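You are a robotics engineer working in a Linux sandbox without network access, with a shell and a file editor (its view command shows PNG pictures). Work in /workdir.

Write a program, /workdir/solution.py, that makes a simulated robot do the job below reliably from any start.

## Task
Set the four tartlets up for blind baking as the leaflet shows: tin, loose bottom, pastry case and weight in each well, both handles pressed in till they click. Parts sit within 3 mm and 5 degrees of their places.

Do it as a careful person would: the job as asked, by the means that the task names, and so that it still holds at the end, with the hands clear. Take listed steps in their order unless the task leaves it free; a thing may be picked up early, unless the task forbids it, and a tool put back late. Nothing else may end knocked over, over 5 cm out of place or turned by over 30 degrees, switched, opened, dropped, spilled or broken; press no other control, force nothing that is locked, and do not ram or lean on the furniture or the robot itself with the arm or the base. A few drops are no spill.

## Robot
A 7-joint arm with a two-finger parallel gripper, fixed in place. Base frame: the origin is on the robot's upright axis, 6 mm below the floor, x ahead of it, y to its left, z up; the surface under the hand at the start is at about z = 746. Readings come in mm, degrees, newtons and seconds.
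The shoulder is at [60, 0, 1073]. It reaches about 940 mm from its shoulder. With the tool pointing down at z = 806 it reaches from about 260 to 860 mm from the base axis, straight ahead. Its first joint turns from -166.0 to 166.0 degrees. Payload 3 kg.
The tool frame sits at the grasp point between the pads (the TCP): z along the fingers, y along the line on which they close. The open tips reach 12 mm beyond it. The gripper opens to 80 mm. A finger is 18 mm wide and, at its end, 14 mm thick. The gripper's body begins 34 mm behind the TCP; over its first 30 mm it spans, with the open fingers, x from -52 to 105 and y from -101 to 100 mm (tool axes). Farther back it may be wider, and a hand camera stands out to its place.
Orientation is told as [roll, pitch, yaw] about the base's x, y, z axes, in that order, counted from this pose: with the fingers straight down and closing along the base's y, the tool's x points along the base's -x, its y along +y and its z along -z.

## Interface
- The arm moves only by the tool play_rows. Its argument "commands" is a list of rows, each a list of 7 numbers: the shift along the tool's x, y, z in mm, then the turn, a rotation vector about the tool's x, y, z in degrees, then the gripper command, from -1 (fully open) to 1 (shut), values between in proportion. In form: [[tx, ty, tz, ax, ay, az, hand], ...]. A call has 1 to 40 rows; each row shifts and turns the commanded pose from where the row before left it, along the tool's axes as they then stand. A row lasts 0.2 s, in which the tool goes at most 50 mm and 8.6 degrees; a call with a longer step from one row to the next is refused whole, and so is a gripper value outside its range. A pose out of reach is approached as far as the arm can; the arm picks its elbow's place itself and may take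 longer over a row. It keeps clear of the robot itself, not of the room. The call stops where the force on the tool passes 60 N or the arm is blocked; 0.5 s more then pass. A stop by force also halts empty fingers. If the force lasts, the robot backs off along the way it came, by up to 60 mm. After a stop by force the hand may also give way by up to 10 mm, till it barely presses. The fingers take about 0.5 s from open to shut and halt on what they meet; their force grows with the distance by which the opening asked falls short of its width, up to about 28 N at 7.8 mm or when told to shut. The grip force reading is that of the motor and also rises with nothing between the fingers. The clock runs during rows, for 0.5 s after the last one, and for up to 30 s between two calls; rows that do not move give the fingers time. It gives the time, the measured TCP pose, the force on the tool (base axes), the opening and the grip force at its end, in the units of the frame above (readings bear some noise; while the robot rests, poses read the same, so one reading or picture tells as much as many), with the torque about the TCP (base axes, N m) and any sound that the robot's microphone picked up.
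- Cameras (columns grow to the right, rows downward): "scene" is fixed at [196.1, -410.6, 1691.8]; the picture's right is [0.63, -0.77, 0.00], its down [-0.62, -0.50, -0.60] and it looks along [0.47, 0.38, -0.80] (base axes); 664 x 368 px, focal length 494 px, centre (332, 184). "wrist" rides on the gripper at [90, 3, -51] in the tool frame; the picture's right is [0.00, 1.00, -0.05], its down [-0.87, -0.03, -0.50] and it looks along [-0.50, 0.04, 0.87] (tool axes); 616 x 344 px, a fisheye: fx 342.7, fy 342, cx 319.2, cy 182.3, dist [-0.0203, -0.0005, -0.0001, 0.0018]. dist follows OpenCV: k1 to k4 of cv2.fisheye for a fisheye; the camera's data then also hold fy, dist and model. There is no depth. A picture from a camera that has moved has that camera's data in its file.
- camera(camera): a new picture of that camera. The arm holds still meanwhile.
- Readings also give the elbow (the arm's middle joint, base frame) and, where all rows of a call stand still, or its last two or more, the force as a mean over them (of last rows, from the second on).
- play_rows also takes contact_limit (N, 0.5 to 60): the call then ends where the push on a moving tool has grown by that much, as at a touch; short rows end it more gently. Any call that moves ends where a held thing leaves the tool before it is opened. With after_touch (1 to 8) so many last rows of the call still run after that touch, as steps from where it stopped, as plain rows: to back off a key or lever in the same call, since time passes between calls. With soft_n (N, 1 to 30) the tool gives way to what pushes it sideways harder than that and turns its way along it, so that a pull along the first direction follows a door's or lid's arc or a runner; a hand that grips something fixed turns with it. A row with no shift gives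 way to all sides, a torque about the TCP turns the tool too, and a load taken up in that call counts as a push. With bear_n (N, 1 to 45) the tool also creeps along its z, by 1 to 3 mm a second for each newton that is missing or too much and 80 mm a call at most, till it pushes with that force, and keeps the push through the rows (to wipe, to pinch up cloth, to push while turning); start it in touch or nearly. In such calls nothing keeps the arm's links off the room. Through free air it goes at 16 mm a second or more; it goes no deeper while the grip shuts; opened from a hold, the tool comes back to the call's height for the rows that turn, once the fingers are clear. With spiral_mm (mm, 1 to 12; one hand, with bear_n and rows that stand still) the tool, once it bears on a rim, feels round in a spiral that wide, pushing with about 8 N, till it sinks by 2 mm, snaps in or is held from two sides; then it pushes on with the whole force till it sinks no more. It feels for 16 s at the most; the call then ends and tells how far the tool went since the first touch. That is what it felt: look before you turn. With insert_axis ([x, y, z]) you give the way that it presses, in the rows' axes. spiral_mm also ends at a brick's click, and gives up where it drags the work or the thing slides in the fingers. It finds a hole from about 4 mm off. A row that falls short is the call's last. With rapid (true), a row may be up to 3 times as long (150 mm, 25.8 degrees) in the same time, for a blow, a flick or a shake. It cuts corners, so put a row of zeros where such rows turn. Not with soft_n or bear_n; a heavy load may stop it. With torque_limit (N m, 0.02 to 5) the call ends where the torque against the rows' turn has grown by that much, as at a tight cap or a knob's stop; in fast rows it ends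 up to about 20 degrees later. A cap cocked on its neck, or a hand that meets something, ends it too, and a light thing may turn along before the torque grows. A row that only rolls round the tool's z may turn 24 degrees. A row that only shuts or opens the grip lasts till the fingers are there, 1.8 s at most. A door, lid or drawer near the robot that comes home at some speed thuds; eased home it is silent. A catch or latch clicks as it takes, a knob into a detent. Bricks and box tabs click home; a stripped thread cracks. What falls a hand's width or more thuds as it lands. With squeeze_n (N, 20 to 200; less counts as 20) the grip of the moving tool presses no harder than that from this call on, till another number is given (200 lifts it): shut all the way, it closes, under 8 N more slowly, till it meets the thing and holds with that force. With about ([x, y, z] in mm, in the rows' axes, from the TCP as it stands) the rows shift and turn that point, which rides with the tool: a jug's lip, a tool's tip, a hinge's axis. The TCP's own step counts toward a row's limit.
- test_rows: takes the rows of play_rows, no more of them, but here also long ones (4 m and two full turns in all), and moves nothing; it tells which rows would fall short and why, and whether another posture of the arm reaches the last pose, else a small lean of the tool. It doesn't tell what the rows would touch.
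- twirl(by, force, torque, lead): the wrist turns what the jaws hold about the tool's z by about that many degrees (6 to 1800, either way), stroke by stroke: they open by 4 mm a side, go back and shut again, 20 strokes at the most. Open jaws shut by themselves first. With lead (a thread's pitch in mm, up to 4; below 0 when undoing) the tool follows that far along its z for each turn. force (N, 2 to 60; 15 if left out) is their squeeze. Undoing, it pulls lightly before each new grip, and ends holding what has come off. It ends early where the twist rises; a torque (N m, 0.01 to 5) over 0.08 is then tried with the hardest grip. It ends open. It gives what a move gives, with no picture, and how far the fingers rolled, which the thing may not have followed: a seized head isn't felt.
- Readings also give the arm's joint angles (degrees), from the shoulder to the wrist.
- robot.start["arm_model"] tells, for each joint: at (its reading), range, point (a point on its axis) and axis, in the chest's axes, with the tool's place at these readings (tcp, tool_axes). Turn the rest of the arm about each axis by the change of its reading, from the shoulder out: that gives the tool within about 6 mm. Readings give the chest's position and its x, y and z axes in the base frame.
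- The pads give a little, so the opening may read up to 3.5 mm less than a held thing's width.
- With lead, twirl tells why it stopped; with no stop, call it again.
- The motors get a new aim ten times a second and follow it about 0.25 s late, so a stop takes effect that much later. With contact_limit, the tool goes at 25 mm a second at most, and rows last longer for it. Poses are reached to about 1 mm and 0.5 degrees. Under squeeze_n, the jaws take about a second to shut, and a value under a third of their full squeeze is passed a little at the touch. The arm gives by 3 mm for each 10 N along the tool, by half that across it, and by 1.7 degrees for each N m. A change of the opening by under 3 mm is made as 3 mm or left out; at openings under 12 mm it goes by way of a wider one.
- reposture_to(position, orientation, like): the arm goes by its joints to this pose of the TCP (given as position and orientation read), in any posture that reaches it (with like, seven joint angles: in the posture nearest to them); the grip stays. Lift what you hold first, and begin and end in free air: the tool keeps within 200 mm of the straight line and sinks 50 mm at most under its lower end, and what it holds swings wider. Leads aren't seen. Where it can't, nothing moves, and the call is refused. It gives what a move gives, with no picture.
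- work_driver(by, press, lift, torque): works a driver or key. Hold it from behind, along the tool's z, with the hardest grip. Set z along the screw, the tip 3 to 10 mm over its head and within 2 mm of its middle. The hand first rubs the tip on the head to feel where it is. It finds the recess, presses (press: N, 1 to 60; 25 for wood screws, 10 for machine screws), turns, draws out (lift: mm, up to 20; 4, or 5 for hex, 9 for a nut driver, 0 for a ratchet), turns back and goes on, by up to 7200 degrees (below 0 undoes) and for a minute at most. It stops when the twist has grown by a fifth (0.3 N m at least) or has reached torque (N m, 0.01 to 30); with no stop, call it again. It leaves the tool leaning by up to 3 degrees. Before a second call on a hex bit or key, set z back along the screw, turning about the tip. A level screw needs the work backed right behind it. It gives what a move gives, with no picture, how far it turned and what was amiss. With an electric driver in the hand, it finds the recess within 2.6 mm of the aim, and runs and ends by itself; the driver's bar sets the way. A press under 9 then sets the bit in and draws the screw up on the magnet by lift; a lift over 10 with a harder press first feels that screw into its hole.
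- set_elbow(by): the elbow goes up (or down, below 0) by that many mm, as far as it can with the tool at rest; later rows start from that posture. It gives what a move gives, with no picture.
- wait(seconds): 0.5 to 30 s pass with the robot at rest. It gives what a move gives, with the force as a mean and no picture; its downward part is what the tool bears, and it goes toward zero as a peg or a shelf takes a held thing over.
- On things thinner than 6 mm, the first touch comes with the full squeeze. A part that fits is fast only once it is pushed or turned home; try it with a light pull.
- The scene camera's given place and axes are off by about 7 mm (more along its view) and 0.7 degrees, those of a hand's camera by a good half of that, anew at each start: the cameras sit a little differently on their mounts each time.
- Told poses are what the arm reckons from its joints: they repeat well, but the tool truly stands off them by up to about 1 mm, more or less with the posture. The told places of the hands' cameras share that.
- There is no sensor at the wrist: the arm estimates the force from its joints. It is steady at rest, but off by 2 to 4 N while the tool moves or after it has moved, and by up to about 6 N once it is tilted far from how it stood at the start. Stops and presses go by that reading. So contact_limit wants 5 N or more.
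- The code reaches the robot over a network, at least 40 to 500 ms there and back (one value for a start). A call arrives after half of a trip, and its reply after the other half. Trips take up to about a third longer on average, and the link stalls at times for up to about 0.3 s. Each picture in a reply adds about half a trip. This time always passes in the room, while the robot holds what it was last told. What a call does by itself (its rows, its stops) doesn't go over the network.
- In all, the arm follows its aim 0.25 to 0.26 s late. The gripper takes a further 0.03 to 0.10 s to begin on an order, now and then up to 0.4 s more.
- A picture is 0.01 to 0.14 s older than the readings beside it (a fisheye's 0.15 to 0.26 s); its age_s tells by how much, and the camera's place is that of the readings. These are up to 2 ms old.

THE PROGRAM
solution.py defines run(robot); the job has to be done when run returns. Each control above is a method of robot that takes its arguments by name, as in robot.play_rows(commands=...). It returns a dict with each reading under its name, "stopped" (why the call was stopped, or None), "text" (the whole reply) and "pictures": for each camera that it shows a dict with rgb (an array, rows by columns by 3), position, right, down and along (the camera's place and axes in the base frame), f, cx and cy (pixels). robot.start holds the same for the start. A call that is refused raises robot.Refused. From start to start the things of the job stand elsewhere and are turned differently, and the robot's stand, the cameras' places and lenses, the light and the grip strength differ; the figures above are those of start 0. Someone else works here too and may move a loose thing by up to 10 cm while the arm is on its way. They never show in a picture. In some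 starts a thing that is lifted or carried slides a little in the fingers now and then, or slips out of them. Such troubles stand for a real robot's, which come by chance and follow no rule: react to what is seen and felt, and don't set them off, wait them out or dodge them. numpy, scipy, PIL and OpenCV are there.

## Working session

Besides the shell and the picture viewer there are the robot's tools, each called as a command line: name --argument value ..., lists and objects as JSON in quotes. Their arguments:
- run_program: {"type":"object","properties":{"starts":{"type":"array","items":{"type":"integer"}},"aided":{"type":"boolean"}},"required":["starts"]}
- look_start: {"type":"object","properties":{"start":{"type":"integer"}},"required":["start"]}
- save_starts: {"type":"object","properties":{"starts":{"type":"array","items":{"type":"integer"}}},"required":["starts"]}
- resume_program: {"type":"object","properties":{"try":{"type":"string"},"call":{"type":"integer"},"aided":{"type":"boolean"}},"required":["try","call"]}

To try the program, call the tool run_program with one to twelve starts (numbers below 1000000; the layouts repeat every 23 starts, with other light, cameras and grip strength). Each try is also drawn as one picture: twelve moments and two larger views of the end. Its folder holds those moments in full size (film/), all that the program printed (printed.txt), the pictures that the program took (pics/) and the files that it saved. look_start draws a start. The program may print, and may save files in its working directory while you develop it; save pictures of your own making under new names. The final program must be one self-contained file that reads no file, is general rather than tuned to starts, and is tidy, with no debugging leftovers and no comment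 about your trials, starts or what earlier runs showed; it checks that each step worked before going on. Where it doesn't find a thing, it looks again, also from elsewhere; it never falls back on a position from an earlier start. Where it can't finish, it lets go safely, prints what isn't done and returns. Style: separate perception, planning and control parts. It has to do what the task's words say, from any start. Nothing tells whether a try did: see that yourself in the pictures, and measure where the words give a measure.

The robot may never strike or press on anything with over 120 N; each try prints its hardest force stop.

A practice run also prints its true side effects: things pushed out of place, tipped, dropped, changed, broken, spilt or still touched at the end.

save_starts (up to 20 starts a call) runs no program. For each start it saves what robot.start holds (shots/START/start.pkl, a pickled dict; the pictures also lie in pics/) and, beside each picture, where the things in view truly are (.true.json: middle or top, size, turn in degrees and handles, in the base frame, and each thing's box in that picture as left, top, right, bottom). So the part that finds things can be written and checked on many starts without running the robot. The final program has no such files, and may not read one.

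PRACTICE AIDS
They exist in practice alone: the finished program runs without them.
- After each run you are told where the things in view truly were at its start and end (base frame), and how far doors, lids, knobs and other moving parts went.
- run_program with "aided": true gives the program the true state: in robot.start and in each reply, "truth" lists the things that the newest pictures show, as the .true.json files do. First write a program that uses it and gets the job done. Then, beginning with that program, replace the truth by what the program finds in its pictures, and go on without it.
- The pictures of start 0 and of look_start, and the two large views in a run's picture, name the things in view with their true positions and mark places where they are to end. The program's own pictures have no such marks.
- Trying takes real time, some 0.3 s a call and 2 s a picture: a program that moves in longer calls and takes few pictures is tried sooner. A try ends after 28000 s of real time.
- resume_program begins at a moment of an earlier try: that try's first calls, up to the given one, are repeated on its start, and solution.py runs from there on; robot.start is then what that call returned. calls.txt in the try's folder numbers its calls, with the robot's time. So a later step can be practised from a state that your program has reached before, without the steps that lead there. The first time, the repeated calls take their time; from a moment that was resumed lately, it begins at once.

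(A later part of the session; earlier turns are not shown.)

```bash
cd /workdir && cat src/k_job.py
```

```text
# ======================================================================================================
# The job
# ======================================================================================================

class Bench:
    """Knows where everything is, and sends the camera round to keep that knowledge fresh.

    Load is the part in the fingers. Strangers are parts that were glimpsed where none should be, and doubts are
    points at which something unforeseen has happened.
    """

    ROUGH_TABLE_HEIGHT, SURVEY_HEIGHT, FINGER_REACH = 746.0, 1215.0, 12.5
    WHOLE_AREA = (-330, -520), (220, 520)

    def __init__(self, arm, arm_model):
        self.arm, self.arm_model = arm, arm_model
        self.tray = self.finder = self.load = self.grip = None
        self.parts, self.strangers, self.doubts, self.pedestals, self.clutter = [], [], [], [], np.zeros((0, 3))
        self.seated = set()

    # ---- what is known

    def others(self, part):
        return [other for other in self.parts if other is not part]

    def lying_on(self, part):
        return [other for other in self.parts if other is not self.load and other.middle[2] > part.middle[2] - 9
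                and other.pose[2, 3] > part.pose[2, 3] + 0.5 and level_distance(other.middle, part.middle) < 30]

    def seating(self):
        """The slots that are filled, each with its part. A part counts only if those under it are in place too.

        A seat leaves little play, so a part that has been seen in it counts until it is clearly out.
        """
        def play(part):
            return (4.5, 10) if part in self.seated or part.kind.family == "handle" else (2.5, 4)

        filled = {}
        for slot in self.tray.slots:
            under = [other for other in self.tray.slots if other.place == slot.place and other.kind.seat < slot.kind.seat]
            if all(other in filled for other in under):
                filled.update((slot, part) for part in self.others(self.load)
                              if part.kind is slot.kind and part.is_at(self.tray.seat(slot), *play(part)))
        self.seated = set(filled.values())
        return filled

    def open_slots(self):
        filled = self.seating()
        return [slot for slot in self.tray.slots if slot not in filled]

    def missing(self):
        """The kinds of which fewer parts are known than the tray takes."""
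        return [kind for kind in KINDS
                if sum(slot.kind is kind for slot in self.tray.slots) > sum(part.kind is kind for part in self.parts)]

    def area_round(self, point, reach):
        place = apply(inverse(self.tray.board), point)[:2]
        return place - reach, place + reach

    def planner(self, without=None):
        return Planner(Room(self.arm_model, self.tray, self.clutter, self.pedestals, self.others(without) + self.strangers))

    # ---- going and looking

    def follow_load(self):
        self.load.pose = self.arm.pose @ inverse(self.grip.pose)

    def travel(self, target):
        """Goes to a pose by a clear way."""
        boxes = []
        if self.load:
            cloud = apply(inverse(self.grip.pose), self.load.kind.shape.cloud)
            boxes.append((cloud.min(0), cloud.max(0)))
        path = self.planner(self.load).room.route(self.arm.pose, target, max(self.arm.opening, self.arm.width), boxes)
        if path is None:
            raise Setback("there is no clear way")
        if not self.arm.follow(path):
            raise Setback(f"the arm {self.arm.reply['stopped']}")

    def look_at(self, target, offset, twists=(0, -45, 45, -90, 90)):
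        """A list with a new view of a point from about an offset, or an empty one if there is no room for it."""
        tool = self.planner().viewpoint(self.arm.camera, target, offset, self.arm.pose, self.arm.opening, twists)
        if tool is None:
            return []
        self.travel(tool)
        return [self.arm.look()]

    def look_round(self, point, height):
        target = np.array([*point[:2], self.tray.board[2, 3] + 10])
        offsets = height * np.array([(-0.1, -0.45, 1), (-0.5, 0, 1), (-0.1, 0.45, 1)])
        return [view for offset in offsets for view in self.look_at(target, offset)]

    def look_from_above(self, frame, sights):
        """Views from high over everything; a sight is the camera's place and its target's, as x and y of a frame."""
        views = []
        for eye, target in sights:
            eye, target = apply(frame, [*eye, 0]), apply(frame, [*target, 0])
            eye[2], target[2] = self.SURVEY_HEIGHT, self.ROUGH_TABLE_HEIGHT
            while self.arm_model.posture(tool := aimed(self.arm.camera, eye, target))[1] > 1 and eye[0] > 300:
                eye[:2] *= 0.97
            if tool[2, 3] > self.arm.pose[2, 3] + 5:
                self.arm.move(shifted(self.arm.pose, (tool[2, 3] - self.arm.pose[2, 3]) * Z))
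            self.arm.move(tool)
            views.append(self.arm.look())
        return views

    def scan_board(self, height):
        targets = [(-130, 290), (60, 320), (50, 190), (-150, 0), (50, -190), (60, -320), (-130, -290)]
        return [view for target in targets
                for view in self.look_at(apply(self.tray.board, [*target, 0]), (-50, 0, height), (0, -30, 30))]

    def fingertips_over(self, point, twists, part=None):
        """Brings the shut fingers close over a point; gives the tool's pose at which they would touch it."""
        planner, axes = self.planner(part), self.tray.pose[:3, :3]
        tool = min((pose_of(point + self.FINGER_REACH * Z, axes @ turn(twist * Z) @ FINGERS_DOWN) for twist in twists),
                   key=lambda pose: planner.stance_cost(pose, 0) + gap_between(pose, self.arm.pose)[1] / 400)
        self.arm.opening = 0.0
        self.travel(shifted(tool, 35 * Z))
        self.arm.settle(shifted(tool, 10 * Z))
        return tool

    def feel_tray_height(self):
        tool = self.fingertips_over(apply(self.tray.pose, [0, 90, 0]), (90, 60))
        if self.arm.lower(shifted(tool, -12 * Z), 1) < 1.5:
            raise Setback("the tray wasn't felt")
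        height = self.arm.pose[2, 3] - self.FINGER_REACH
        self.arm.move(shifted(self.arm.pose, 40 * Z))
        self.arm.opening = 80.0
        return height

    # ---- finding things

    def find_tray(self):
        side, views = np.copysign(1, self.arm.pose[1, 3]), []
        for eye, target in ((520, 680), (450, 560), (560, 800)):
            row = self.look_from_above(np.eye(4), [((eye, y), (target, y)) for y in side * np.linspace(400, -400, 5)])
            tray, side, views = Tray.find(row, self.ROUGH_TABLE_HEIGHT - TABLE_TOP), -side, views + row
            if tray.support > Tray.LEAST_SUPPORT:
                return tray, views
        raise Setback("the tray wasn't found")

    def survey(self):
        """Finds the tray, calibrates the camera on it, and finds the parts and whatever else stands about."""
        side = np.copysign(1, self.arm.pose[1, 3])
        views = self.look_from_above(np.eye(4), [((300, y), (340, y)) for y in side * np.linspace(480, -480, 6)])
        tray, row = self.find_tray()
        views += row + self.look_from_above(tray.board, np.array([
            [(-40, 400), (60, 480)], [(-110, 300), (-300, 300)], [(-110, 0), (-300, 0)],
            [(-110, -300), (-300, -300)], [(-40, -400), (60, -480)]]) * [1, side])
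        self.tray, self.clutter = tray, find_clutter(tray, views, [])
        for twist, offset in ((0, (10, 0, 240)), (-75, (-30, 110, 210)), (-75, (-55, 190, 170)),
                              (0, (-115, 0, 180)), (90, (0, -200, 165)), (90, (0, -40, 235))):
            views += self.look_at(tray.pose[:3, 3], offset, (twist, 0.7 * twist))
        nearest = Finder.best_views(views, tray.pose[:3, 3], 9)
        tray.calibrate(nearest)
        tray.calibrate(nearest, self.feel_tray_height())
        for view in views:
            view.free = view.clear_of_fingers()
        self.finder = Finder(tray, views)
        views += self.scan_board(270)
        self.add_found(views)
        self.clutter = find_clutter(tray, views, self.parts)

    def add_found(self, views, point=None):
        """Looks for the missing parts, first for those that lie in a usual way.

        Near a given point, a part may have fallen onto another. Without one, the whole board is searched.
        """
        everywhere = point is None
        area = self.WHOLE_AREA if everywhere else self.area_round(point, 150)
        for any_way in (False, True):
            kinds, least = self.missing(), Finder.LEAST_SUPPORT if any_way and everywhere else Finder.GOOD_SUPPORT
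            known = [part for part in self.parts if any(part.kind.family == kind.family for kind in kinds)
                     or (everywhere and not self.tray.is_under(part.middle))]
            for part in self.finder.find(views, kinds, area, known, any_way) if kinds and views else ():
                if part.kind in self.missing() and part.support > least:
                    self.parts.append(part)
                    if part.kind.family == "bottom" and abs(self.finder.depth(part) + PEDESTAL_HEIGHT) < 3:
                        self.pedestals.append(part.pose[:3, 3])
        self.strangers = [stranger for stranger in self.strangers
                          if all(level_distance(stranger.middle, part.middle) > 20 for part in self.parts)]

    def search(self, point):
        """Looks for the missing parts, first near a point and then all over the board."""
        views = self.look_round(point, 260)
        self.add_found(views, point)
        if self.missing():
            self.recount(views)

    def recount(self, views=()):
        views = [*views, *self.scan_board(300)]
        self.update(self.parts, views)
        self.add_found(views)
        self.strangers = []

    # ---- checking things

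    def confirm(self, part, views):
        """Updates a part's pose from new views; tells whether it was still there."""
        seen = self.finder.refit(part, views, self.others(part))
        if seen:
            part.pose, part.support = part.nearest_like(seen.pose), seen.support
        return bool(seen)

    def update(self, parts, views):
        """Updates parts from the top of each stack down to the first one in place; forgets those that have gone."""
        for part in sorted(parts, key=lambda part: len(self.lying_on(part))):
            cover, showing = self.lying_on(part), Finder.best_views(views, part.middle, 3)
            if showing and not set(cover) & set(self.seating().values()):
                if not self.confirm(part, showing) and not cover:
                    self.parts.remove(part)

    def shift_tray(self, pose):
        for part in self.others(self.load):
            if self.tray.is_under(part.middle):
                part.pose = pose @ inverse(self.tray.pose) @ part.pose
        self.tray.pose = pose

    def track_tray(self, views):
        """Follows a small shift of the tray; tells whether it is still there."""
        pose, support = fit_pose(self.tray.shape, self.tray.pose, views, Tray.SLIDING, (4, 2, 1.5), self.parts)
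        if support > Tray.LEAST_SUPPORT:
            self.shift_tray(pose)
        return support > Tray.LEAST_SUPPORT

    def review(self, point, reach=45):
        """Looks at what lies round a point from several sides, and for whatever has gone."""
        views = self.look_round(point, 140 + 0.7 * reach)
        if views and self.tray.is_under(point) and not self.track_tray(views):
            self.shift_tray(self.find_tray()[0].pose)
        self.update([part for part in self.parts if level_distance(part.middle, point) < reach], views)
        if self.missing():
            self.search(point)

    def note_strangers(self, view, point):
        """Notes parts beside a point that somebody may have moved there."""
        kinds = {part.kind for part in self.others(self.load)
                 if 30 < level_distance(part.middle, point) < 190 and not self.tray.is_under(part.middle)}
        known = self.parts + self.strangers
        self.strangers += [thing for thing in self.finder.find([view], kinds, self.area_round(point, 90), known)
                           if thing.support > Finder.GOOD_SUPPORT and not self.tray.is_under(thing.middle)
                           and all(level_distance(thing.middle, other.middle) > 30 for other in known)]

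    def see_load(self, view):
        """Updates the grip from a view of the load; tells whether that still sits much as it did."""
        self.follow_load()
        load, squeeze = self.load, self.arm.width / self.grip.width if self.load.kind.family == "case" else 1.0
        seen = self.finder.in_hand(load, view, min(squeeze, 1.0))
        if not seen:
            raise Setback(f"the {load.kind.name} has shifted in the fingers")
        steady = seen.is_at(load.pose, 4, 8)
        load.pose = load.nearest_like(seen.pose)
        self.grip = self.grip._replace(pose=inverse(load.pose) @ self.arm.pose)
        return steady

    def trouble(self, point, reason):
        self.doubts.append(point)
        return Setback(reason)


class Job:
    """Works through the leaflet's steps."""

    STEPS = ["tin", "bottom", "case", "weight", "handle"]
    MOST_TRIES = 14
    CARRY_HEIGHT, PASTRY_SQUEEZES = 33.0, (3.2, 3.2, 4.0, 4.8)
    GUIDING_PRESS, HARDEST_PRESS = 11.0, 50.0

    def __init__(self, robot):
        self.arm = Arm(robot)
        self.bench = Bench(self.arm, ArmModel(robot.start))
        self.clicked, self.failed_picks = set(), []
        self.parked, self.failures = collections.Counter(), collections.Counter()

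    def run(self):
        """Goes on until a last look finds everything in place, or until many tries in a row have led nowhere."""
        bench = self.bench
        bench.survey()
        fewest, tries = len(self.undone()), 0
        while tries < self.MOST_TRIES:
            try:
                self.recover()
                if tries in (6, 10):
                    bench.recount()
                if not self.undone():
                    bench.review(bench.tray.pose[:3, 3], 110)
                    if not self.undone():
                        return
                self.advance()
            except Setback as setback:
                print(f"Trying again: {setback}.")
            left = len(self.undone())
            fewest, tries = min(left, fewest), 0 if left < fewest else tries + 1

    def undone(self):
        if not self.bench.finder:
            return ["the whole job"]
        return ([f"{slot.kind.name} not in place" for slot in self.bench.open_slots()]
                + ["handle not clicked in" for _ in self.unpressed()])

    def unpressed(self):
        return [part for part in self.bench.seating().values() if part.kind.family == "handle" and part not in self.clicked]

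    def advance(self):
        """Clears away what lies askew on the tray, or else does the next thing that the leaflet asks for."""
        bench, slots = self.bench, self.bench.open_slots()
        family = min((slot.kind.family for slot in slots), key=self.STEPS.index, default="handle")
        seated = bench.seating().values()
        loose = [part for part in bench.parts if part not in seated]
        strays = [part for part in loose if bench.tray.is_under(part.cloud, -6).any()]
        due = [part for part in loose if part.kind.family == family]
        if strays:
            part = max(strays, key=lambda part: part.cloud[:, 2].max() - 3 * self.failures[part])
        elif family == "handle" and self.unpressed():
            return self.press_in(self.unpressed()[0])
        elif due:
            # Square parts go first, as their grip needs more room.
            part = min(due, key=lambda part: (self.failures[part], not self.parked[part], part.kind.form != "square",
                                              level_distance(part.middle, bench.tray.pose[:3, 3])))
        else:
            return bench.recount()
        slots = [slot for slot in slots if slot.kind is part.kind and slot.kind.family == family]
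        under = [slot for slot in slots if level_distance(bench.tray.seat(slot)[:3, 3], part.middle) < 10]
        self.failures[part] += 1
        if family == "bottom" and under:
            self.tamp(part, under[0])
        else:
            self.transfer(part, slots)
        self.failures[part] -= 1

    # ---- choosing how

    def seat_goals(self, part, slots):
        seats = [self.bench.tray.seat(slot) for slot in slots]
        return [(seat @ symmetry, level_distance(seat[:3, 3], part.middle) / 100)
                for seat in seats for symmetry in part.kind.turns(15)]

    def parking_goals(self, part):
        """Where a part may wait. A handle has to lie so that it can be taken by a leg and stood up."""
        bench, planner = self.bench, self.bench.planner(part)
        free = [top for top in bench.pedestals if all(level_distance(top, other.middle) > 40 for other in bench.others(part))]
        goals = planner.parking_goals(part.kind, free)
        if part.kind.family != "handle":
            return goals
        seats = self.seat_goals(part, [slot for slot in bench.open_slots() if slot.kind is part.kind])
        onward = [planner.plan(Thing(part.kind, goal), seats, True, self.arm.pose) for goal, _ in goals[::2]]
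        return [(goal, cost + onward[k // 2].cost) for k, (goal, cost) in enumerate(goals) if onward[k // 2]]

    def plan(self, part, slots):
        """A plan that takes a part to a slot, or else to where that gets easier; and which of the two it does."""
        planner, start = self.bench.planner(part), self.arm.pose
        direct = slots and planner.plan(part, self.seat_goals(part, slots), True, start, self.failed_picks)
        patience = -40 if part.kind.family == "handle" and abs(part.pose[2, 1]) < 0.995 else 20 * self.parked[part]
        if direct and direct.cost < 15 + patience:
            return direct, True
        parking = planner.plan(part, self.parking_goals(part), False, start, self.failed_picks)
        if direct and (not parking or direct.cost < parking.cost + 10 + patience):
            return direct, True
        if not parking:
            raise self.bench.trouble(part.middle, f"there is no room to take the {part.kind.name}")
        return parking, False

    # ---- moving parts

    def transfer(self, part, slots):
        plan, direct = self.approach(part, slots)
        self.take(part, plan)
        if direct:
            self.insert(part, slots)
        else:
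            self.park(part)

    def approach(self, part, slots):
        """Brings the open hand over a part and checks that the part is where the plan takes it to be."""
        arm, bench, views = self.arm, self.bench, []
        for _ in range(3):
            (plan, direct), planned = self.plan(part, slots), part.pose
            arm.opening = plan.opening
            self.failed_picks.append(plan.pick)
            if part.pose[2, 2] < 0.998 and not views:
                twist = lean_and_twist(inverse(bench.tray.board) @ plan.pick)[1]
                views = bench.look_at(part.middle, (0, 0, 190), (twist, twist - 40, twist + 40))
            bench.travel(Planner.above(plan.pick, Planner.HOVER))
            self.failed_picks.pop()
            views.append(arm.look())
            if not bench.confirm(part, views):
                break
            strangers = len(bench.strangers)
            bench.note_strangers(views[-1], plan.pick[:3, 3])
            if part.is_at(planned, 4, 6) and len(bench.strangers) == strangers:
                return plan._replace(pick=part.pose @ inverse(planned) @ plan.pick), direct
        raise bench.trouble(part.middle, f"the {part.kind.name} isn't where it was")

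    def take(self, part, plan):
        """Grips a part and lifts it. Pastry is only pinched lightly; for low things the fingers feel for the ground."""
        arm, bench, width = self.arm, self.bench, plan.grip.width
        tips = apply(plan.pick, box_points(finger_boxes(width), 2))
        self.failed_picks.append(plan.pick)
        arm.settle(Planner.above(plan.pick, 25))
        if (tips[:, 2] - bench.tray.ground(tips)).min() < 1.7:
            arm.feel(Planner.above(plan.pick, 5))
            arm.lower(Planner.above(plan.pick, -4), 1)
        else:
            arm.feel(plan.pick)
        arrived = gap_between(arm.pose, plan.pick)[0] < 3.5
        if arrived:
            squeeze = self.PASTRY_SQUEEZES[:self.failures[part]][-1] if part.kind.family == "case" else 20
            arm.set_opening(max(0.0, width - squeeze))
        if not (arrived and arm.holds() and -14 < arm.width - width < 6):
            arm.set_opening(plan.opening)
            raise bench.trouble(part.middle, f"the {part.kind.name} wasn't gripped")
        self.failed_picks.pop()
        self.clicked.discard(part)
        pose = Thing(part.kind, plan.pick @ inverse(plan.grip.pose)).nearest_like(part.pose)
        held = inverse(arm.pose) @ pose
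        held[1, 3] = (inverse(plan.pick) @ pose)[1, 3]
        bench.load, bench.grip = part, plan.grip._replace(pose=inverse(held))
        arm.move(self.carrying(arm.pose), 12)

    def carrying(self, tool):
        """A pose raised until the load would pass over whatever lies on the board."""
        lowest = Thing(self.bench.load.kind, tool @ inverse(self.bench.grip.pose)).cloud[:, 2].min()
        return Planner.above(tool, max(18.0, self.bench.tray.board[2, 3] + self.CARRY_HEIGHT - lowest))

    def check_hold(self):
        if not self.arm.holds():
            raise Setback(f"the {self.bench.load.kind.name} slipped out")

    def best_place(self, goals):
        """The best of some goals for the load as it is held, and the tool's pose for letting go there."""
        bench = self.bench
        places = list(bench.planner(bench.load).places(bench.load.kind, bench.grip, goals))
        if not places:
            raise Setback(f"there is no room to put the {bench.load.kind.name} down")
        return min(places, key=lambda place: place[0] + gap_between(self.arm.pose, place[2])[1] / 200)[1:]

    def bring_over(self, goals):
        """Carries the load over the best of some goals and sees how it sits in the fingers; gives goal and view."""
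        for _ in range(4):
            self.check_hold()
            goal, tool = self.best_place(goals)
            self.bench.travel(self.carrying(tool))
            self.check_hold()
            view = self.arm.look()
            if self.bench.see_load(view):
                return goal, view
        raise Setback(f"the {self.bench.load.kind.name} keeps sliding")

    def lower_onto(self, goal, tries, press=0.0):
        """Lowers the load onto a goal, if need be with a press; tells how much too high it ends."""
        _, tool = self.best_place([(self.bench.load.nearest_like(goal), 0)])
        self.arm.settle(Planner.above(tool, 16), 1.0)
        self.check_hold()
        if self.arm.lower(tool, tries) > 2.5 and press:
            self.arm.press(press, tool[2, 3] + 2)
        return self.arm.pose[2, 3] - tool[2, 3]

    def insert(self, part, slots):
        """Lowers the load into a slot. If it catches, it is seen to again; a handle is then tried a little aside."""
        bench, clicks, is_handle = self.bench, self.arm.clicks, part.kind.family == "handle"
        for aside in (0, 2, -2, 0, 4, -4) if is_handle else (0, 0):
            before = bench.tray.pose
            goal, view = self.bring_over(self.seat_goals(part, slots))
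            slots = [min(slots, key=lambda slot: level_distance(bench.tray.seat(slot)[:3, 3], goal[:3, 3]))]
            if not bench.track_tray([view]):
                raise bench.trouble(goal[:3, 3], "the tray isn't where it was")
            goal = bench.tray.pose @ inverse(before) @ goal
            if self.lower_onto(goal @ pose_of(aside * Y), *((1, self.GUIDING_PRESS) if is_handle else (4,))) < 2.5:
                self.let_go(goal)
                if part not in bench.seating().values():
                    bench.doubts = [part.middle]
                if self.arm.clicks > clicks:
                    self.clicked.add(part)
                return
            self.arm.move(self.carrying(self.arm.pose), 12)
        raise bench.trouble(goal[:3, 3], f"the {part.kind.name} doesn't go in")

    def park(self, part):
        bench = self.bench
        for _ in range(3):
            strangers = len(bench.strangers)
            goal, view = self.bring_over(self.parking_goals(part))
            bench.note_strangers(view, goal[:3, 3])
            if len(bench.strangers) == strangers:
                break
        self.lower_onto(goal, 1)
        self.let_go(goal)
        self.parked[part] += 1

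    def let_go(self, goal):
        """Opens the fingers a little, draws them off, and checks that the part has stayed at its goal."""
        arm, bench, part = self.arm, self.bench, self.bench.load
        arm.set_opening(release_opening(bench.grip.width))
        bench.load, part.pose = None, goal
        if arm.pose[2, 2] > -0.6:
            arm.move(arm.pose @ pose_of(-30 * Z))
        arm.move(Planner.above(arm.pose, Planner.HOVER))
        if not bench.confirm(part, [arm.look()]):
            bench.doubts.append(part.middle)

    # ---- pressing

    def tamp(self, bottom, slot):
        """Rubs lightly on a loose bottom that has caught in its tin, so that it slides down flat."""
        arm, seat = self.arm, self.bench.tray.seat(slot)
        tool = self.bench.fingertips_over(seat[:3, 3] + 12 * Z, range(-90, 91, 30), bottom)
        twist = turn_vector(bottom.nearest_like(seat)[:3, :3] @ bottom.pose[:3, :3].T)[2]
        arm.lower(shifted(tool, -14 * Z), 2)
        shift = np.clip(seat[:3, 3] - bottom.middle, -2, 2) * [1, 1, 0] - 2 * Z
        arm.move(pose_of(arm.pose[:3, 3] + shift, turn(np.clip(twist, -20, 20) * Z) @ arm.pose[:3, :3]))
        arm.move(shifted(arm.pose, 50 * Z))
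        self.bench.doubts.append(bottom.middle)

    def press_in(self, handle):
        """Presses on the middle of a handle's bar until it clicks."""
        arm, clicks = self.arm, self.arm.clicks
        slot = next(slot for slot, part in self.bench.seating().items() if part is handle)
        top = apply(self.bench.tray.seat(slot), handle.kind.shape.cloud[:, 2].max() * Z)
        tool = self.bench.fingertips_over(top, (0, 90, -90), handle)
        arm.lower(shifted(tool, -5 * Z), 1)
        arm.press(self.HARDEST_PRESS, tool[2, 3] - 3.5)
        arm.move(shifted(arm.pose, 70 * Z))
        if arm.clicks == clicks:
            raise self.bench.trouble(handle.middle, "the handle didn't click")
        self.clicked.add(handle)

    # ---- getting out of trouble

    def free_hand(self):
        """Puts down what is still held, by feel if need be; forgets a part that has slipped out; and lifts the hand."""
        arm, bench, part = self.arm, self.bench, self.bench.load
        if part and arm.holds():
            with contextlib.suppress(Setback):
                self.park(part)
        if bench.load and arm.holds():
            arm.feel(shifted(arm.pose, (bench.tray.board[2, 3] + TABLE_TOP - arm.pose[2, 3]) * Z))
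            self.let_go(arm.pose @ inverse(bench.grip.pose))
        elif bench.load:
            bench.follow_load()
            bench.parts.remove(part)
            bench.doubts.append(part.middle)
            bench.load = None
            arm.set_opening(release_opening(bench.grip.width))
        if arm.pose[2, 3] < bench.tray.board[2, 3] + 55:
            arm.feel(Planner.above(arm.pose, 35))

    def recover(self):
        self.free_hand()
        while self.bench.doubts:
            self.bench.review(self.bench.doubts.pop())

    def withdraw(self):
        if self.bench.finder:
            self.free_hand()
            self.bench.travel(self.bench.planner().room.hub)


def run(robot):
    job = Job(robot)
    for stage in (job.run, job.withdraw):
        try:
            stage()
        except Setback as reason:
            print(f"Stopped: {reason}.")
    print("Not done: " + "; ".join(job.undone()) + "." if job.undone() else "Done.")
```

```bash
cd /workdir && cat src/a_head.py src/c_models.py src/d_vision.py
```

```text
"""Sets four tartlets up for blind baking and presses the tray's two handles in.

The parts: geometry (poses and shapes), perception (pictures to poses), planning (grasps and paths
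that are in reach and clear), control (the arm's moves) and the job (steps, checks and retries).
Lengths are in mm, angles in degrees, poses are 4 x 4 matrices in the base frame.
"""
import collections
import contextlib
import functools
import itertools
import re
from typing import NamedTuple

import cv2
import numpy as np
from numpy.linalg import inv as inverse
from scipy import ndimage
from scipy.spatial.transform import Rotation


# ======================================================================================================
# Geometry
# ======================================================================================================

X, Y, Z = np.eye(3)
FINGERS_DOWN = np.diag([-1.0, 1.0, -1.0])


def turn(vector):
    """The rotation matrix of a rotation vector in degrees."""
    return cv2.Rodrigues(np.radians(np.asarray(vector, float)))[0]


def turn_vector(matrix):
    return Rotation.from_matrix(matrix).as_rotvec(degrees=True)


def pose_of(place=(0, 0, 0), axes=np.eye(3)):
    pose = np.eye(4)
    pose[:3, :3], pose[:3, 3] = axes, place
    return pose


def turned(vector):
    return pose_of(axes=turn(vector))


def apply(pose, points):
    return np.asarray(points, float) @ pose[:3, :3].T + pose[:3, 3]


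def shifted(pose, by):
    return pose_of(pose[:3, 3] + by, pose[:3, :3])


def unit(vectors):
    return vectors / (np.linalg.norm(vectors, axis=-1, keepdims=True) + 1e-12)


def heading(vector):
    return np.degrees(np.arctan2(vector[1], vector[0]))


def angle_between(a, b):
    return np.degrees(np.arccos(np.clip(unit(a) @ unit(b), -1, 1)))


def swing(a, b):
    """The rotation vector that turns one direction onto another by the shortest way."""
    return unit(np.cross(a, b)) * angle_between(a, b)


def level_distance(a, b):
    return np.linalg.norm(np.subtract(a, b)[..., :2], axis=-1)


def wrapped(angle, period=360.0):
    return (angle + period / 2) % period - period / 2


def gap_between(a, b):
    """The distance and the angle between two poses."""
    cosine = (np.trace(a[:3, :3].T @ b[:3, :3]) - 1) / 2
    return np.linalg.norm(a[:3, 3] - b[:3, 3]), np.degrees(np.arccos(np.clip(cosine, -1, 1)))


def poses_between(a, b, step, angle):
    """Evenly spaced poses after a, up to and including b."""
    distance, rotation = gap_between(a, b)
    count = int(max(1, np.ceil(distance / step), np.ceil(rotation / angle)))
    vector = turn_vector(a[:3, :3].T @ b[:3, :3])
    return [pose_of(a[:3, 3] + s * (b[:3, 3] - a[:3, 3]), a[:3, :3] @ turn(s * vector))
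            for s in np.arange(1, count + 1) / count]


# ======================================================================================================
# The things of the job and the hand
# ======================================================================================================
# The tray's frame has its origin in the middle of the tray's top, with x pointing to the leaflet.
# The board's frame is that of the tray where it stands at first.

BOARD_TOP, TABLE_TOP = -6.5, -18.5
BOARD_LOW, BOARD_HIGH = np.array([-193.0, -396.0]), np.array([122.0, 396.0])
TABLE_LOW, TABLE_HIGH = np.array([-455.0, -600.0]), np.array([270.0, 600.0])
PLATE_HALF = np.array([80.7, 113.4])
WELLS = [(39, 39), (39, -39), (-39, 39), (-39, -39)]
HANDLE_SIDES, LEG_SPACING = (100, -100), (35, -35)
SOCKET_HEIGHT, PEDESTAL_HEIGHT = 12.2, 12.0
STANDS = [(x, y) for x in (-98, -168) for y in (-350, 350)]
LEAFLET_FOOT, LEAFLET_LEAN, LEAFLET_HALF, LEAFLET_TOP = 133.0, 0.573, 212.0, 255.0
CORNERS = {"round": 1.0, "square": 0.56}


class Kind:
    """A sort of part. It looks the same after a turn by period (0: any); seat is its foot's height in the tray."""

    def __init__(self, family, form, shape, period, seat):
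        self.family, self.form, self.shape, self.period, self.seat = family, form, shape, period, seat
        self.name = f"{form} {family}".strip()

    def turns(self, step):
        """The turns about its axis that leave it looking the same."""
        return [turned([0, 0, angle]) for angle in range(0, 360, self.period or step)]


class Thing:
    """A part where it was seen. Support is the share of its edges that the pictures bear out."""

    def __init__(self, kind, pose, support=0.0):
        self.kind, self.pose, self.support = kind, pose, support

    @property
    def middle(self):
        return apply(self.pose, self.kind.shape.middle)

    @property
    def cloud(self):
        return apply(self.pose, self.kind.shape.cloud)

    def nearest_like(self, goal):
        """Of the poses that look the same as a goal, the one that takes the least turning."""
        relative = inverse(goal) @ self.pose
        twist = heading([relative[0, 0] + relative[1, 1], relative[1, 0] - relative[0, 1]])
        return goal @ turned((twist - (wrapped(twist, self.kind.period) if self.kind.period else 0)) * Z)

    def is_at(self, goal, distance, angle):
        return (np.linalg.norm(self.middle - apply(goal, self.kind.shape.middle)) < distance
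                and gap_between(self.pose, self.nearest_like(goal))[1] < angle)


class Slot(NamedTuple):
    """Where on the tray a part belongs."""
    kind: Kind
    place: tuple


def make_kinds():
    kinds = []
    for form, corner in CORNERS.items():
        period = 90 if form == "square" else 0
        tin = Solid(rings([(0, 23), (18.7, 29)], corner),
                    rings([(18.7, 26.6), (1.9, 21.2), (1.9, 15.6), (0, 15.6)], corner))
        bottom = Solid(rings([(0, 20.5), (1.5, 20.5)], corner))
        case = Solid(rings([(0, 20.7), (20.2, 26)], corner), rings([(20.2, 24), (2.7, 18)], corner))
        weight = [Solid(rings([(0, 17.1), (12.3, 20)], corner)), Solid(rings([(12.3, 5.7), (21, 5.7)])),
                  Solid(rings([(21, 5.7), (27, 8.4), (33.5, 8.4), (35.5, 7)]))]
        kinds += [Kind("tin", form, Shape(tin), period, 0.3), Kind("bottom", form, Shape(bottom), period, 2.3),
                  Kind("case", form, Shape(case), period, 3.8), Kind("weight", form, Shape(*weight), period, 6.5)]
    ends = [(40.2, 7.3, 7.8, 3.5), (42.2, 6.5, 7, 2.7), (43, 4.5, 5, 0.7)]
    bar = Solid([(-x, *ring) for x, *ring in ends[::-1]] + ends, frame=pose_of([0, 0, 48.4], turn([0, 90, 0])))
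    legs = [Solid(rings([(0, 2.2), (1.5, 3), (41.1, 3)]), frame=pose_of([x, 0, 0])) for x in LEG_SPACING]
    return kinds + [Kind("handle", "", Shape(bar, *legs), 180, 0.5)]


def make_well(form, place):
    return Solid(rings([(0, 30.8), (4.8, 28.2)], CORNERS[form]), rings([(4.8, 27.9), (0, 24.2)], CORNERS[form]),
                 pose_of([*place, 0]))


def make_tray(forms):
    sockets = [Solid(rings([(0, 7.6), (SOCKET_HEIGHT, 7.6)]), rings([(SOCKET_HEIGHT, 5.4), (10.6, 4.5)]),
                     pose_of([x, y, 0]), 1.5) for x in LEG_SPACING for y in HANDLE_SIDES]
    return Shape(block([*-PLATE_HALF, -1], [*PLATE_HALF, 0]), *sockets, *map(make_well, forms, WELLS))


def finger_boxes(opening):
    """The fingers as boxes (low corner, high corner) in the tool's frame. They thicken towards the hand."""
    inner = opening / 2
    steps = [(2, 12, 9, 15), (-8, 2, 9, 18), (-18, -8, 10, 22), (-34, -18, 11, 27)]
    return np.array([np.sort([(-half, side * inner, start), (half, side * (inner + thickness), end)], 0)
                     for start, end, half, thickness in steps for side in (-1, 1)])


KINDS = make_kinds()
HAND_BOXES = np.array([[(-21, -101, -55), (21, 101, -34)], [(-26, -101, -105), (26, 101, -55)],
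                       [(-32, -75, -112), (32, 75, -55)], [(-52, -19, -72), (-20, 19, -34)],
                       [(74, -20, -85), (118, 20, -37)], [(20, -16, -110), (100, 16, -64)]], float)


# ======================================================================================================
# Perception
# ======================================================================================================

class Calibration:
    """Corrections to the wrist camera's told data: its pose on the mount, and its focal length in percent."""

    SPREAD = [4, 4, 6, 0.6, 0.6, 0.6, 1]

    def __init__(self):
        self.mount, self.zoom = np.eye(4), 0.0

    def adjust(self, move):
        self.mount, self.zoom = self.mount @ small_move(move), self.zoom + move[6]


class View:
    """A picture of the wrist camera. All views share one calibration."""

    def __init__(self, picture, tool, opening, calibration):
        axes = np.array([picture["right"], picture["down"], picture["along"]], float).T
        self.told = pose_of(picture["position"], Rotation.from_matrix(axes).as_matrix())
        self.tool, self.opening, self.calibration = tool, opening, calibration
        self.focal = np.array([picture["f"], picture["fy"]])
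        self.centre = np.array([picture["cx"], picture["cy"]])
        self.distortion = [*picture["dist"][::-1], 1.0]
        self.colours = cv2.GaussianBlur(np.float32(picture["rgb"]), (0, 0), 0.7)
        self.edges, self.brightness = edge_field(self.colours), np.median(self.colours)
        self.free = self.clear_of_fingers()

    def clear_of_fingers(self):
        free = np.ones(self.colours.shape[:2], np.uint8)
        for box in finger_boxes(self.opening):
            corners = apply(self.tool, list(itertools.product(*box.T)))
            cv2.fillConvexPoly(free, cv2.convexHull(np.int32(self.project(corners))), 0)
        return cv2.erode(free, np.ones((9, 9), np.uint8), borderValue=0)

    @property
    def pose(self):
        return self.told @ self.calibration.mount

    @property
    def eye(self):
        return self.pose[:3, 3]

    def project(self, points):
        local = apply(inverse(self.pose), points)
        sideways = np.hypot(local[..., :1], local[..., 1:2]) + 1e-9
        angle = np.minimum(np.arctan2(sideways, local[..., 2:]), 1.35)
        radius = angle * np.polyval(self.distortion, angle ** 2) * (1 + self.calibration.zoom / 100)
        return local[..., :2] * (radius / sideways) * self.focal + self.centre

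    @staticmethod
    def sample(image, pixels, method=cv2.INTER_LINEAR):
        grid = np.float32(pixels).reshape(-1, pixels.shape[-2], 2) if pixels.size else np.zeros((1, 1, 2), np.float32)
        values = cv2.remap(image, grid, None, method).reshape(-1, *image.shape[2:])
        return values[:pixels.size // 2].reshape(pixels.shape[:-1] + image.shape[2:])

    def shows(self, points, hiding=()):
        """Which points are in the picture, and behind neither the fingers nor the hiding things."""
        seen = self.sample(self.free, self.project(points), cv2.INTER_NEAREST) > 0
        for thing in hiding:
            seen &= ~thing.kind.shape.hides(thing.pose, points, self.eye)
        return seen

    def edge_steps(self, pixels, normals, reach):
        """The strongest edges across short lines: how many pixels along they lie, and how clear they are (0 to 1)."""
        steps = np.arange(-np.ceil(reach) - 1, np.ceil(reach) + 1.1, 0.5)
        field = self.sample(self.edges, pixels[:, None] + normals[:, None] * steps[:, None], cv2.INTER_CUBIC)
        across, down = normals.T[:, :, None]
        profile = field[..., 0] * (across ** 2 - down ** 2) + field[..., 1] * 2 * across * down
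        before, here, after = profile[:, :-2], profile[:, 1:-1], profile[:, 2:]
        peaks = np.where((here > before) & (here >= after) & (here > 0), here, 0)
        places = steps[1:-1] + 0.25 * np.clip((after - before) / (np.abs(2 * here - before - after) + 1e-9), -1, 1)
        best = np.argsort(-peaks, 1)[:, :4]
        return np.take_along_axis(places, best, 1), clearness(np.take_along_axis(peaks, best, 1))


def edge_field(colours):
    """Each pixel's gradient, relative to the brightness round it, as a vector at twice its angle."""
    across, down = (cv2.Scharr(colours, -1, *order) / 32 for order in ((1, 0), (0, 1)))
    field = np.dstack([(across ** 2 - down ** 2).mean(-1), (2 * across * down).mean(-1)])
    brightness = cv2.GaussianBlur(colours.mean(-1), (0, 0), 6) + 15
    return field / (brightness * np.sqrt(np.linalg.norm(field, axis=-1) + 1e-9))[..., None]


def clear_edges(colours):
    field = edge_field(colours)
    return unit(field) * clearness(np.linalg.norm(field, axis=-1, keepdims=True) / 1.5)


def clearness(gradient):
    """From 0 for wood grain and noise to 1 for the edge of a thing."""
    return gradient ** 2 / (gradient ** 2 + 0.045 ** 2)


class EdgeMatches:
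    """The edges of a shape at a pose, each with the picture edges that lie within reach (mm) of it."""

    def __init__(self, shape, pose, views, reach, hiding=()):
        columns = []
        for view in views:
            points, tangents, outlines = shape.edges(pose, view.eye)
            seen = view.shows(points, hiding)
            points, sight = points[seen], points[seen] - view.eye
            normals = unit(np.cross(tangents[seen], sight))
            pixels = view.project(points)
            step = (view.project(points + 0.1 * normals) - pixels) / 0.1
            scale = np.linalg.norm(step, axis=1)
            offsets, weights = view.edge_steps(pixels, unit(step), 1 + reach * scale.max(initial=0))
            levers = np.column_stack([-normals @ view.pose[:3, :3], np.radians(np.cross(normals, sight)) @ view.pose[:3, :3],
                                      ((pixels - view.centre) * step).sum(1) / scale ** 2 / 100])
            columns.append((points, normals, outlines[seen], offsets / scale[:, None], weights,
                            np.hypot(0.55 / scale, 0.45), levers))
        (self.points, self.normals, self.outlines, self.offsets, self.weights, self.noise,
         self.camera_levers) = map(np.concatenate, zip(*columns))
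        self.reach = reach

    def levers(self, frame):
        """How far each edge moves for each mm and degree that the shape moves along and about a frame's axes."""
        normals = self.normals @ frame[:3, :3]
        return np.hstack([normals, np.radians(np.cross(apply(inverse(frame), self.points), normals))])

    def solve(self, levers, spread, moved):
        """The move that lays the edges onto the pictures' edges, and the support that they then have."""
        move, stiffness = np.zeros(len(spread)), 8 / np.square(spread)
        for slack in self.reach * np.array([0.6, 0.5, 0.4, 0.3, 0.2, 0.12, 0.06, 0, 0]):
            variance = self.noise ** 2 + slack ** 2
            pull = self.weights * np.exp(-0.5 * (self.offsets - (levers @ move)[:, None]) ** 2 / variance[:, None])
            total = pull.sum(1) + 1e-9
            weighted = levers.T * total / (total + 0.3) / variance
            move = np.linalg.solve(weighted @ levers + np.diag(stiffness),
                                   weighted @ ((pull * self.offsets).sum(1) / total) - stiffness * moved)
        shares = np.where(self.outlines, 1.0, 0.5)
        return move, shares @ pull.max(1) / (shares.sum() + 3)


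def small_move(move):
    return pose_of(move[:3], turn(move[3:6]))


def fit_pose(shape, pose, views, spread, reaches=(5, 2), hiding=(), frame=None):
    """Fits a shape's edges to the pictures; gives the pose and its support.

    Spread tells how far the pose may be off, along and about the frame's axes (the shape's own, unless given).
    Further numbers tell the same of the camera's calibration, which is then fitted too.
    """
    frame = pose @ pose_of(shape.middle) if frame is None else frame
    moved, support = np.zeros(len(spread)), 0.0
    for reach in reaches:
        matches = EdgeMatches(shape, pose, views, reach, hiding)
        levers = np.hstack([matches.levers(frame), matches.camera_levers])[:, :len(spread)]
        move, support = matches.solve(levers, spread, moved)
        change = frame @ small_move(move) @ inverse(frame)
        pose, frame, moved = change @ pose, change @ frame, moved + move
        if len(spread) > 6:
            views[0].calibration.adjust(move[6:])
    return pose, support


class Plane:
    """A grid of points on a level plane, onto which pictures are laid to be seen from straight above."""

    def __init__(self, frame, low, high, height, cell):
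        x, y = np.meshgrid(np.arange(low[0], high[0], cell), np.arange(low[1], high[1], cell))
        self.local, self.cell = np.dstack([x, y, np.full(x.shape, height)]), cell
        self.points = apply(frame, self.local)

    def colours(self, view):
        """The picture on the plane, and a weight that is 0 where it isn't seen and grows with the view's steepness."""
        pixels = view.project(self.points)
        steepness = np.maximum(unit(view.eye - self.points)[..., 2], 0) ** 4
        return view.sample(view.colours, pixels), view.sample(view.free, pixels, cv2.INTER_NEAREST) * steepness

    def mean(self, views, measure):
        """The mean over the views of what measure makes of their colours."""
        total, weights = 0, 0.03
        for view in views:
            colours, weight = self.colours(view)
            total, weights = total + np.atleast_3d(measure(colours)) * weight[..., None], weights + weight[..., None]
        return np.float32(total / weights)

    def match(self, field, points, tangents, blur):
        """How well an outline fits the edge field, for each place of its origin."""
        half = int(np.abs(points[:, :2]).max() / self.cell + 3 * blur / self.cell) + 2
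        kernel = np.zeros((2 * half + 1, 2 * half + 1, 2), np.float32)
        columns, rows = np.int32(np.round(points[:, :2] / self.cell)).T + half
        along, across = tangents[:, :2].T
        np.add.at(kernel, (rows, columns), np.stack([across ** 2 - along ** 2, -2 * along * across], -1) / len(points))
        kernel = cv2.GaussianBlur(kernel, (0, 0), blur / self.cell)
        return sum(cv2.filter2D(field[..., k], -1, kernel[..., k], borderType=cv2.BORDER_CONSTANT) for k in (0, 1))

    def peaks(self, scores, least, apart):
        """The places (row, column) that score best in their surroundings, the best first."""
        found = np.argwhere((scores == ndimage.maximum_filter(scores, int(2 * apart / self.cell))) & (scores > least))
        return sorted(map(tuple, found), key=lambda place: -scores[place])


class Tray:
    """The tray with its slots, and the ground round it."""

    LEVEL, SLIDING = [10, 10, 10, 0.02, 0.02, 5], [3, 3, 0.02, 0.02, 0.02, 2]
    LEAST_SUPPORT = 0.3

    def __init__(self, pose, forms, support):
        self.pose, self.board, self.forms, self.support, self.shape = pose, pose, forms, support, make_tray(forms)
        places = [*zip(forms, WELLS), *(("", (0, y)) for y in HANDLE_SIDES)]
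        self.slots = [Slot(kind, place) for kind in KINDS for form, place in places if form == kind.form]

    @classmethod
    def find(cls, views, rough_height):
        plane = Plane(np.eye(4), (300, -560), (1000, 560), rough_height, 2.0)
        field, plain = plane.mean(views, clear_edges), make_tray(["round"] * len(WELLS))
        guesses = []
        for angle in range(-90, 90, 4):
            points, tangents, _ = plain.edges(turned([0, 0, angle]), 1e4 * Z)
            scores = plane.match(field, points, tangents, 3.0)
            best = np.unravel_index(scores.argmax(), scores.shape)
            guesses.append((scores[best], pose_of(plane.points[best], turn([0, 0, angle]))))
        pose = max(guesses, key=lambda guess: guess[0])[1]
        pose, _ = max((fit_pose(plain, shifted(pose, lift * Z), views, cls.LEVEL, (10, 6, 3)) for lift in (-12, 0, 12)),
                      key=lambda result: result[1])
        forms = [max(CORNERS, key=lambda form: fit_pose(Shape(make_well(form, place)), pose, views, [0.5] * 6, [2])[1])
                 for place in WELLS]
        pose, support = fit_pose(make_tray(forms), pose, views, cls.LEVEL)
        return cls(pose, forms, support)

    def calibrate(self, views, felt_height=None):
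        """Fits the camera's calibration together with the tray's pose; the views have to come from several sides."""
        spread = self.LEVEL + Calibration.SPREAD
        if felt_height:
            self.pose, spread[2] = shifted(self.pose, (felt_height - self.pose[2, 3]) * Z), 0.03
        self.pose, self.support = fit_pose(self.shape, self.pose, views, spread, (12, 8, 5, 3, 2, 1.5))
        self.board = self.pose

    def seat(self, slot):
        return self.pose @ pose_of([*slot.place, slot.kind.seat])

    def is_under(self, points, margin=0):
        return (np.abs(apply(inverse(self.pose), points)[..., :2]) < PLATE_HALF + margin).all(-1)

    def ground(self, points, margin=0):
        """The height of the table, the board or the tray under points."""
        flat = apply(inverse(self.board), points)[..., :2]
        on_board = ((flat > BOARD_LOW - margin) & (flat < BOARD_HIGH + margin)).all(-1)
        return self.board[2, 3] + np.where(self.is_under(points, margin), 0, np.where(on_board, BOARD_TOP, TABLE_TOP))

    def resting_pose(self, shape, axes, point, lift=0.0):
        """The pose of a shape that has its middle over a point and just touches the ground."""
        pose = pose_of(point - axes @ shape.middle, axes)
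        cloud = apply(pose, shape.cloud)
        return shifted(pose, ((self.ground(cloud) - cloud[:, 2]).max() + lift) * Z)
```

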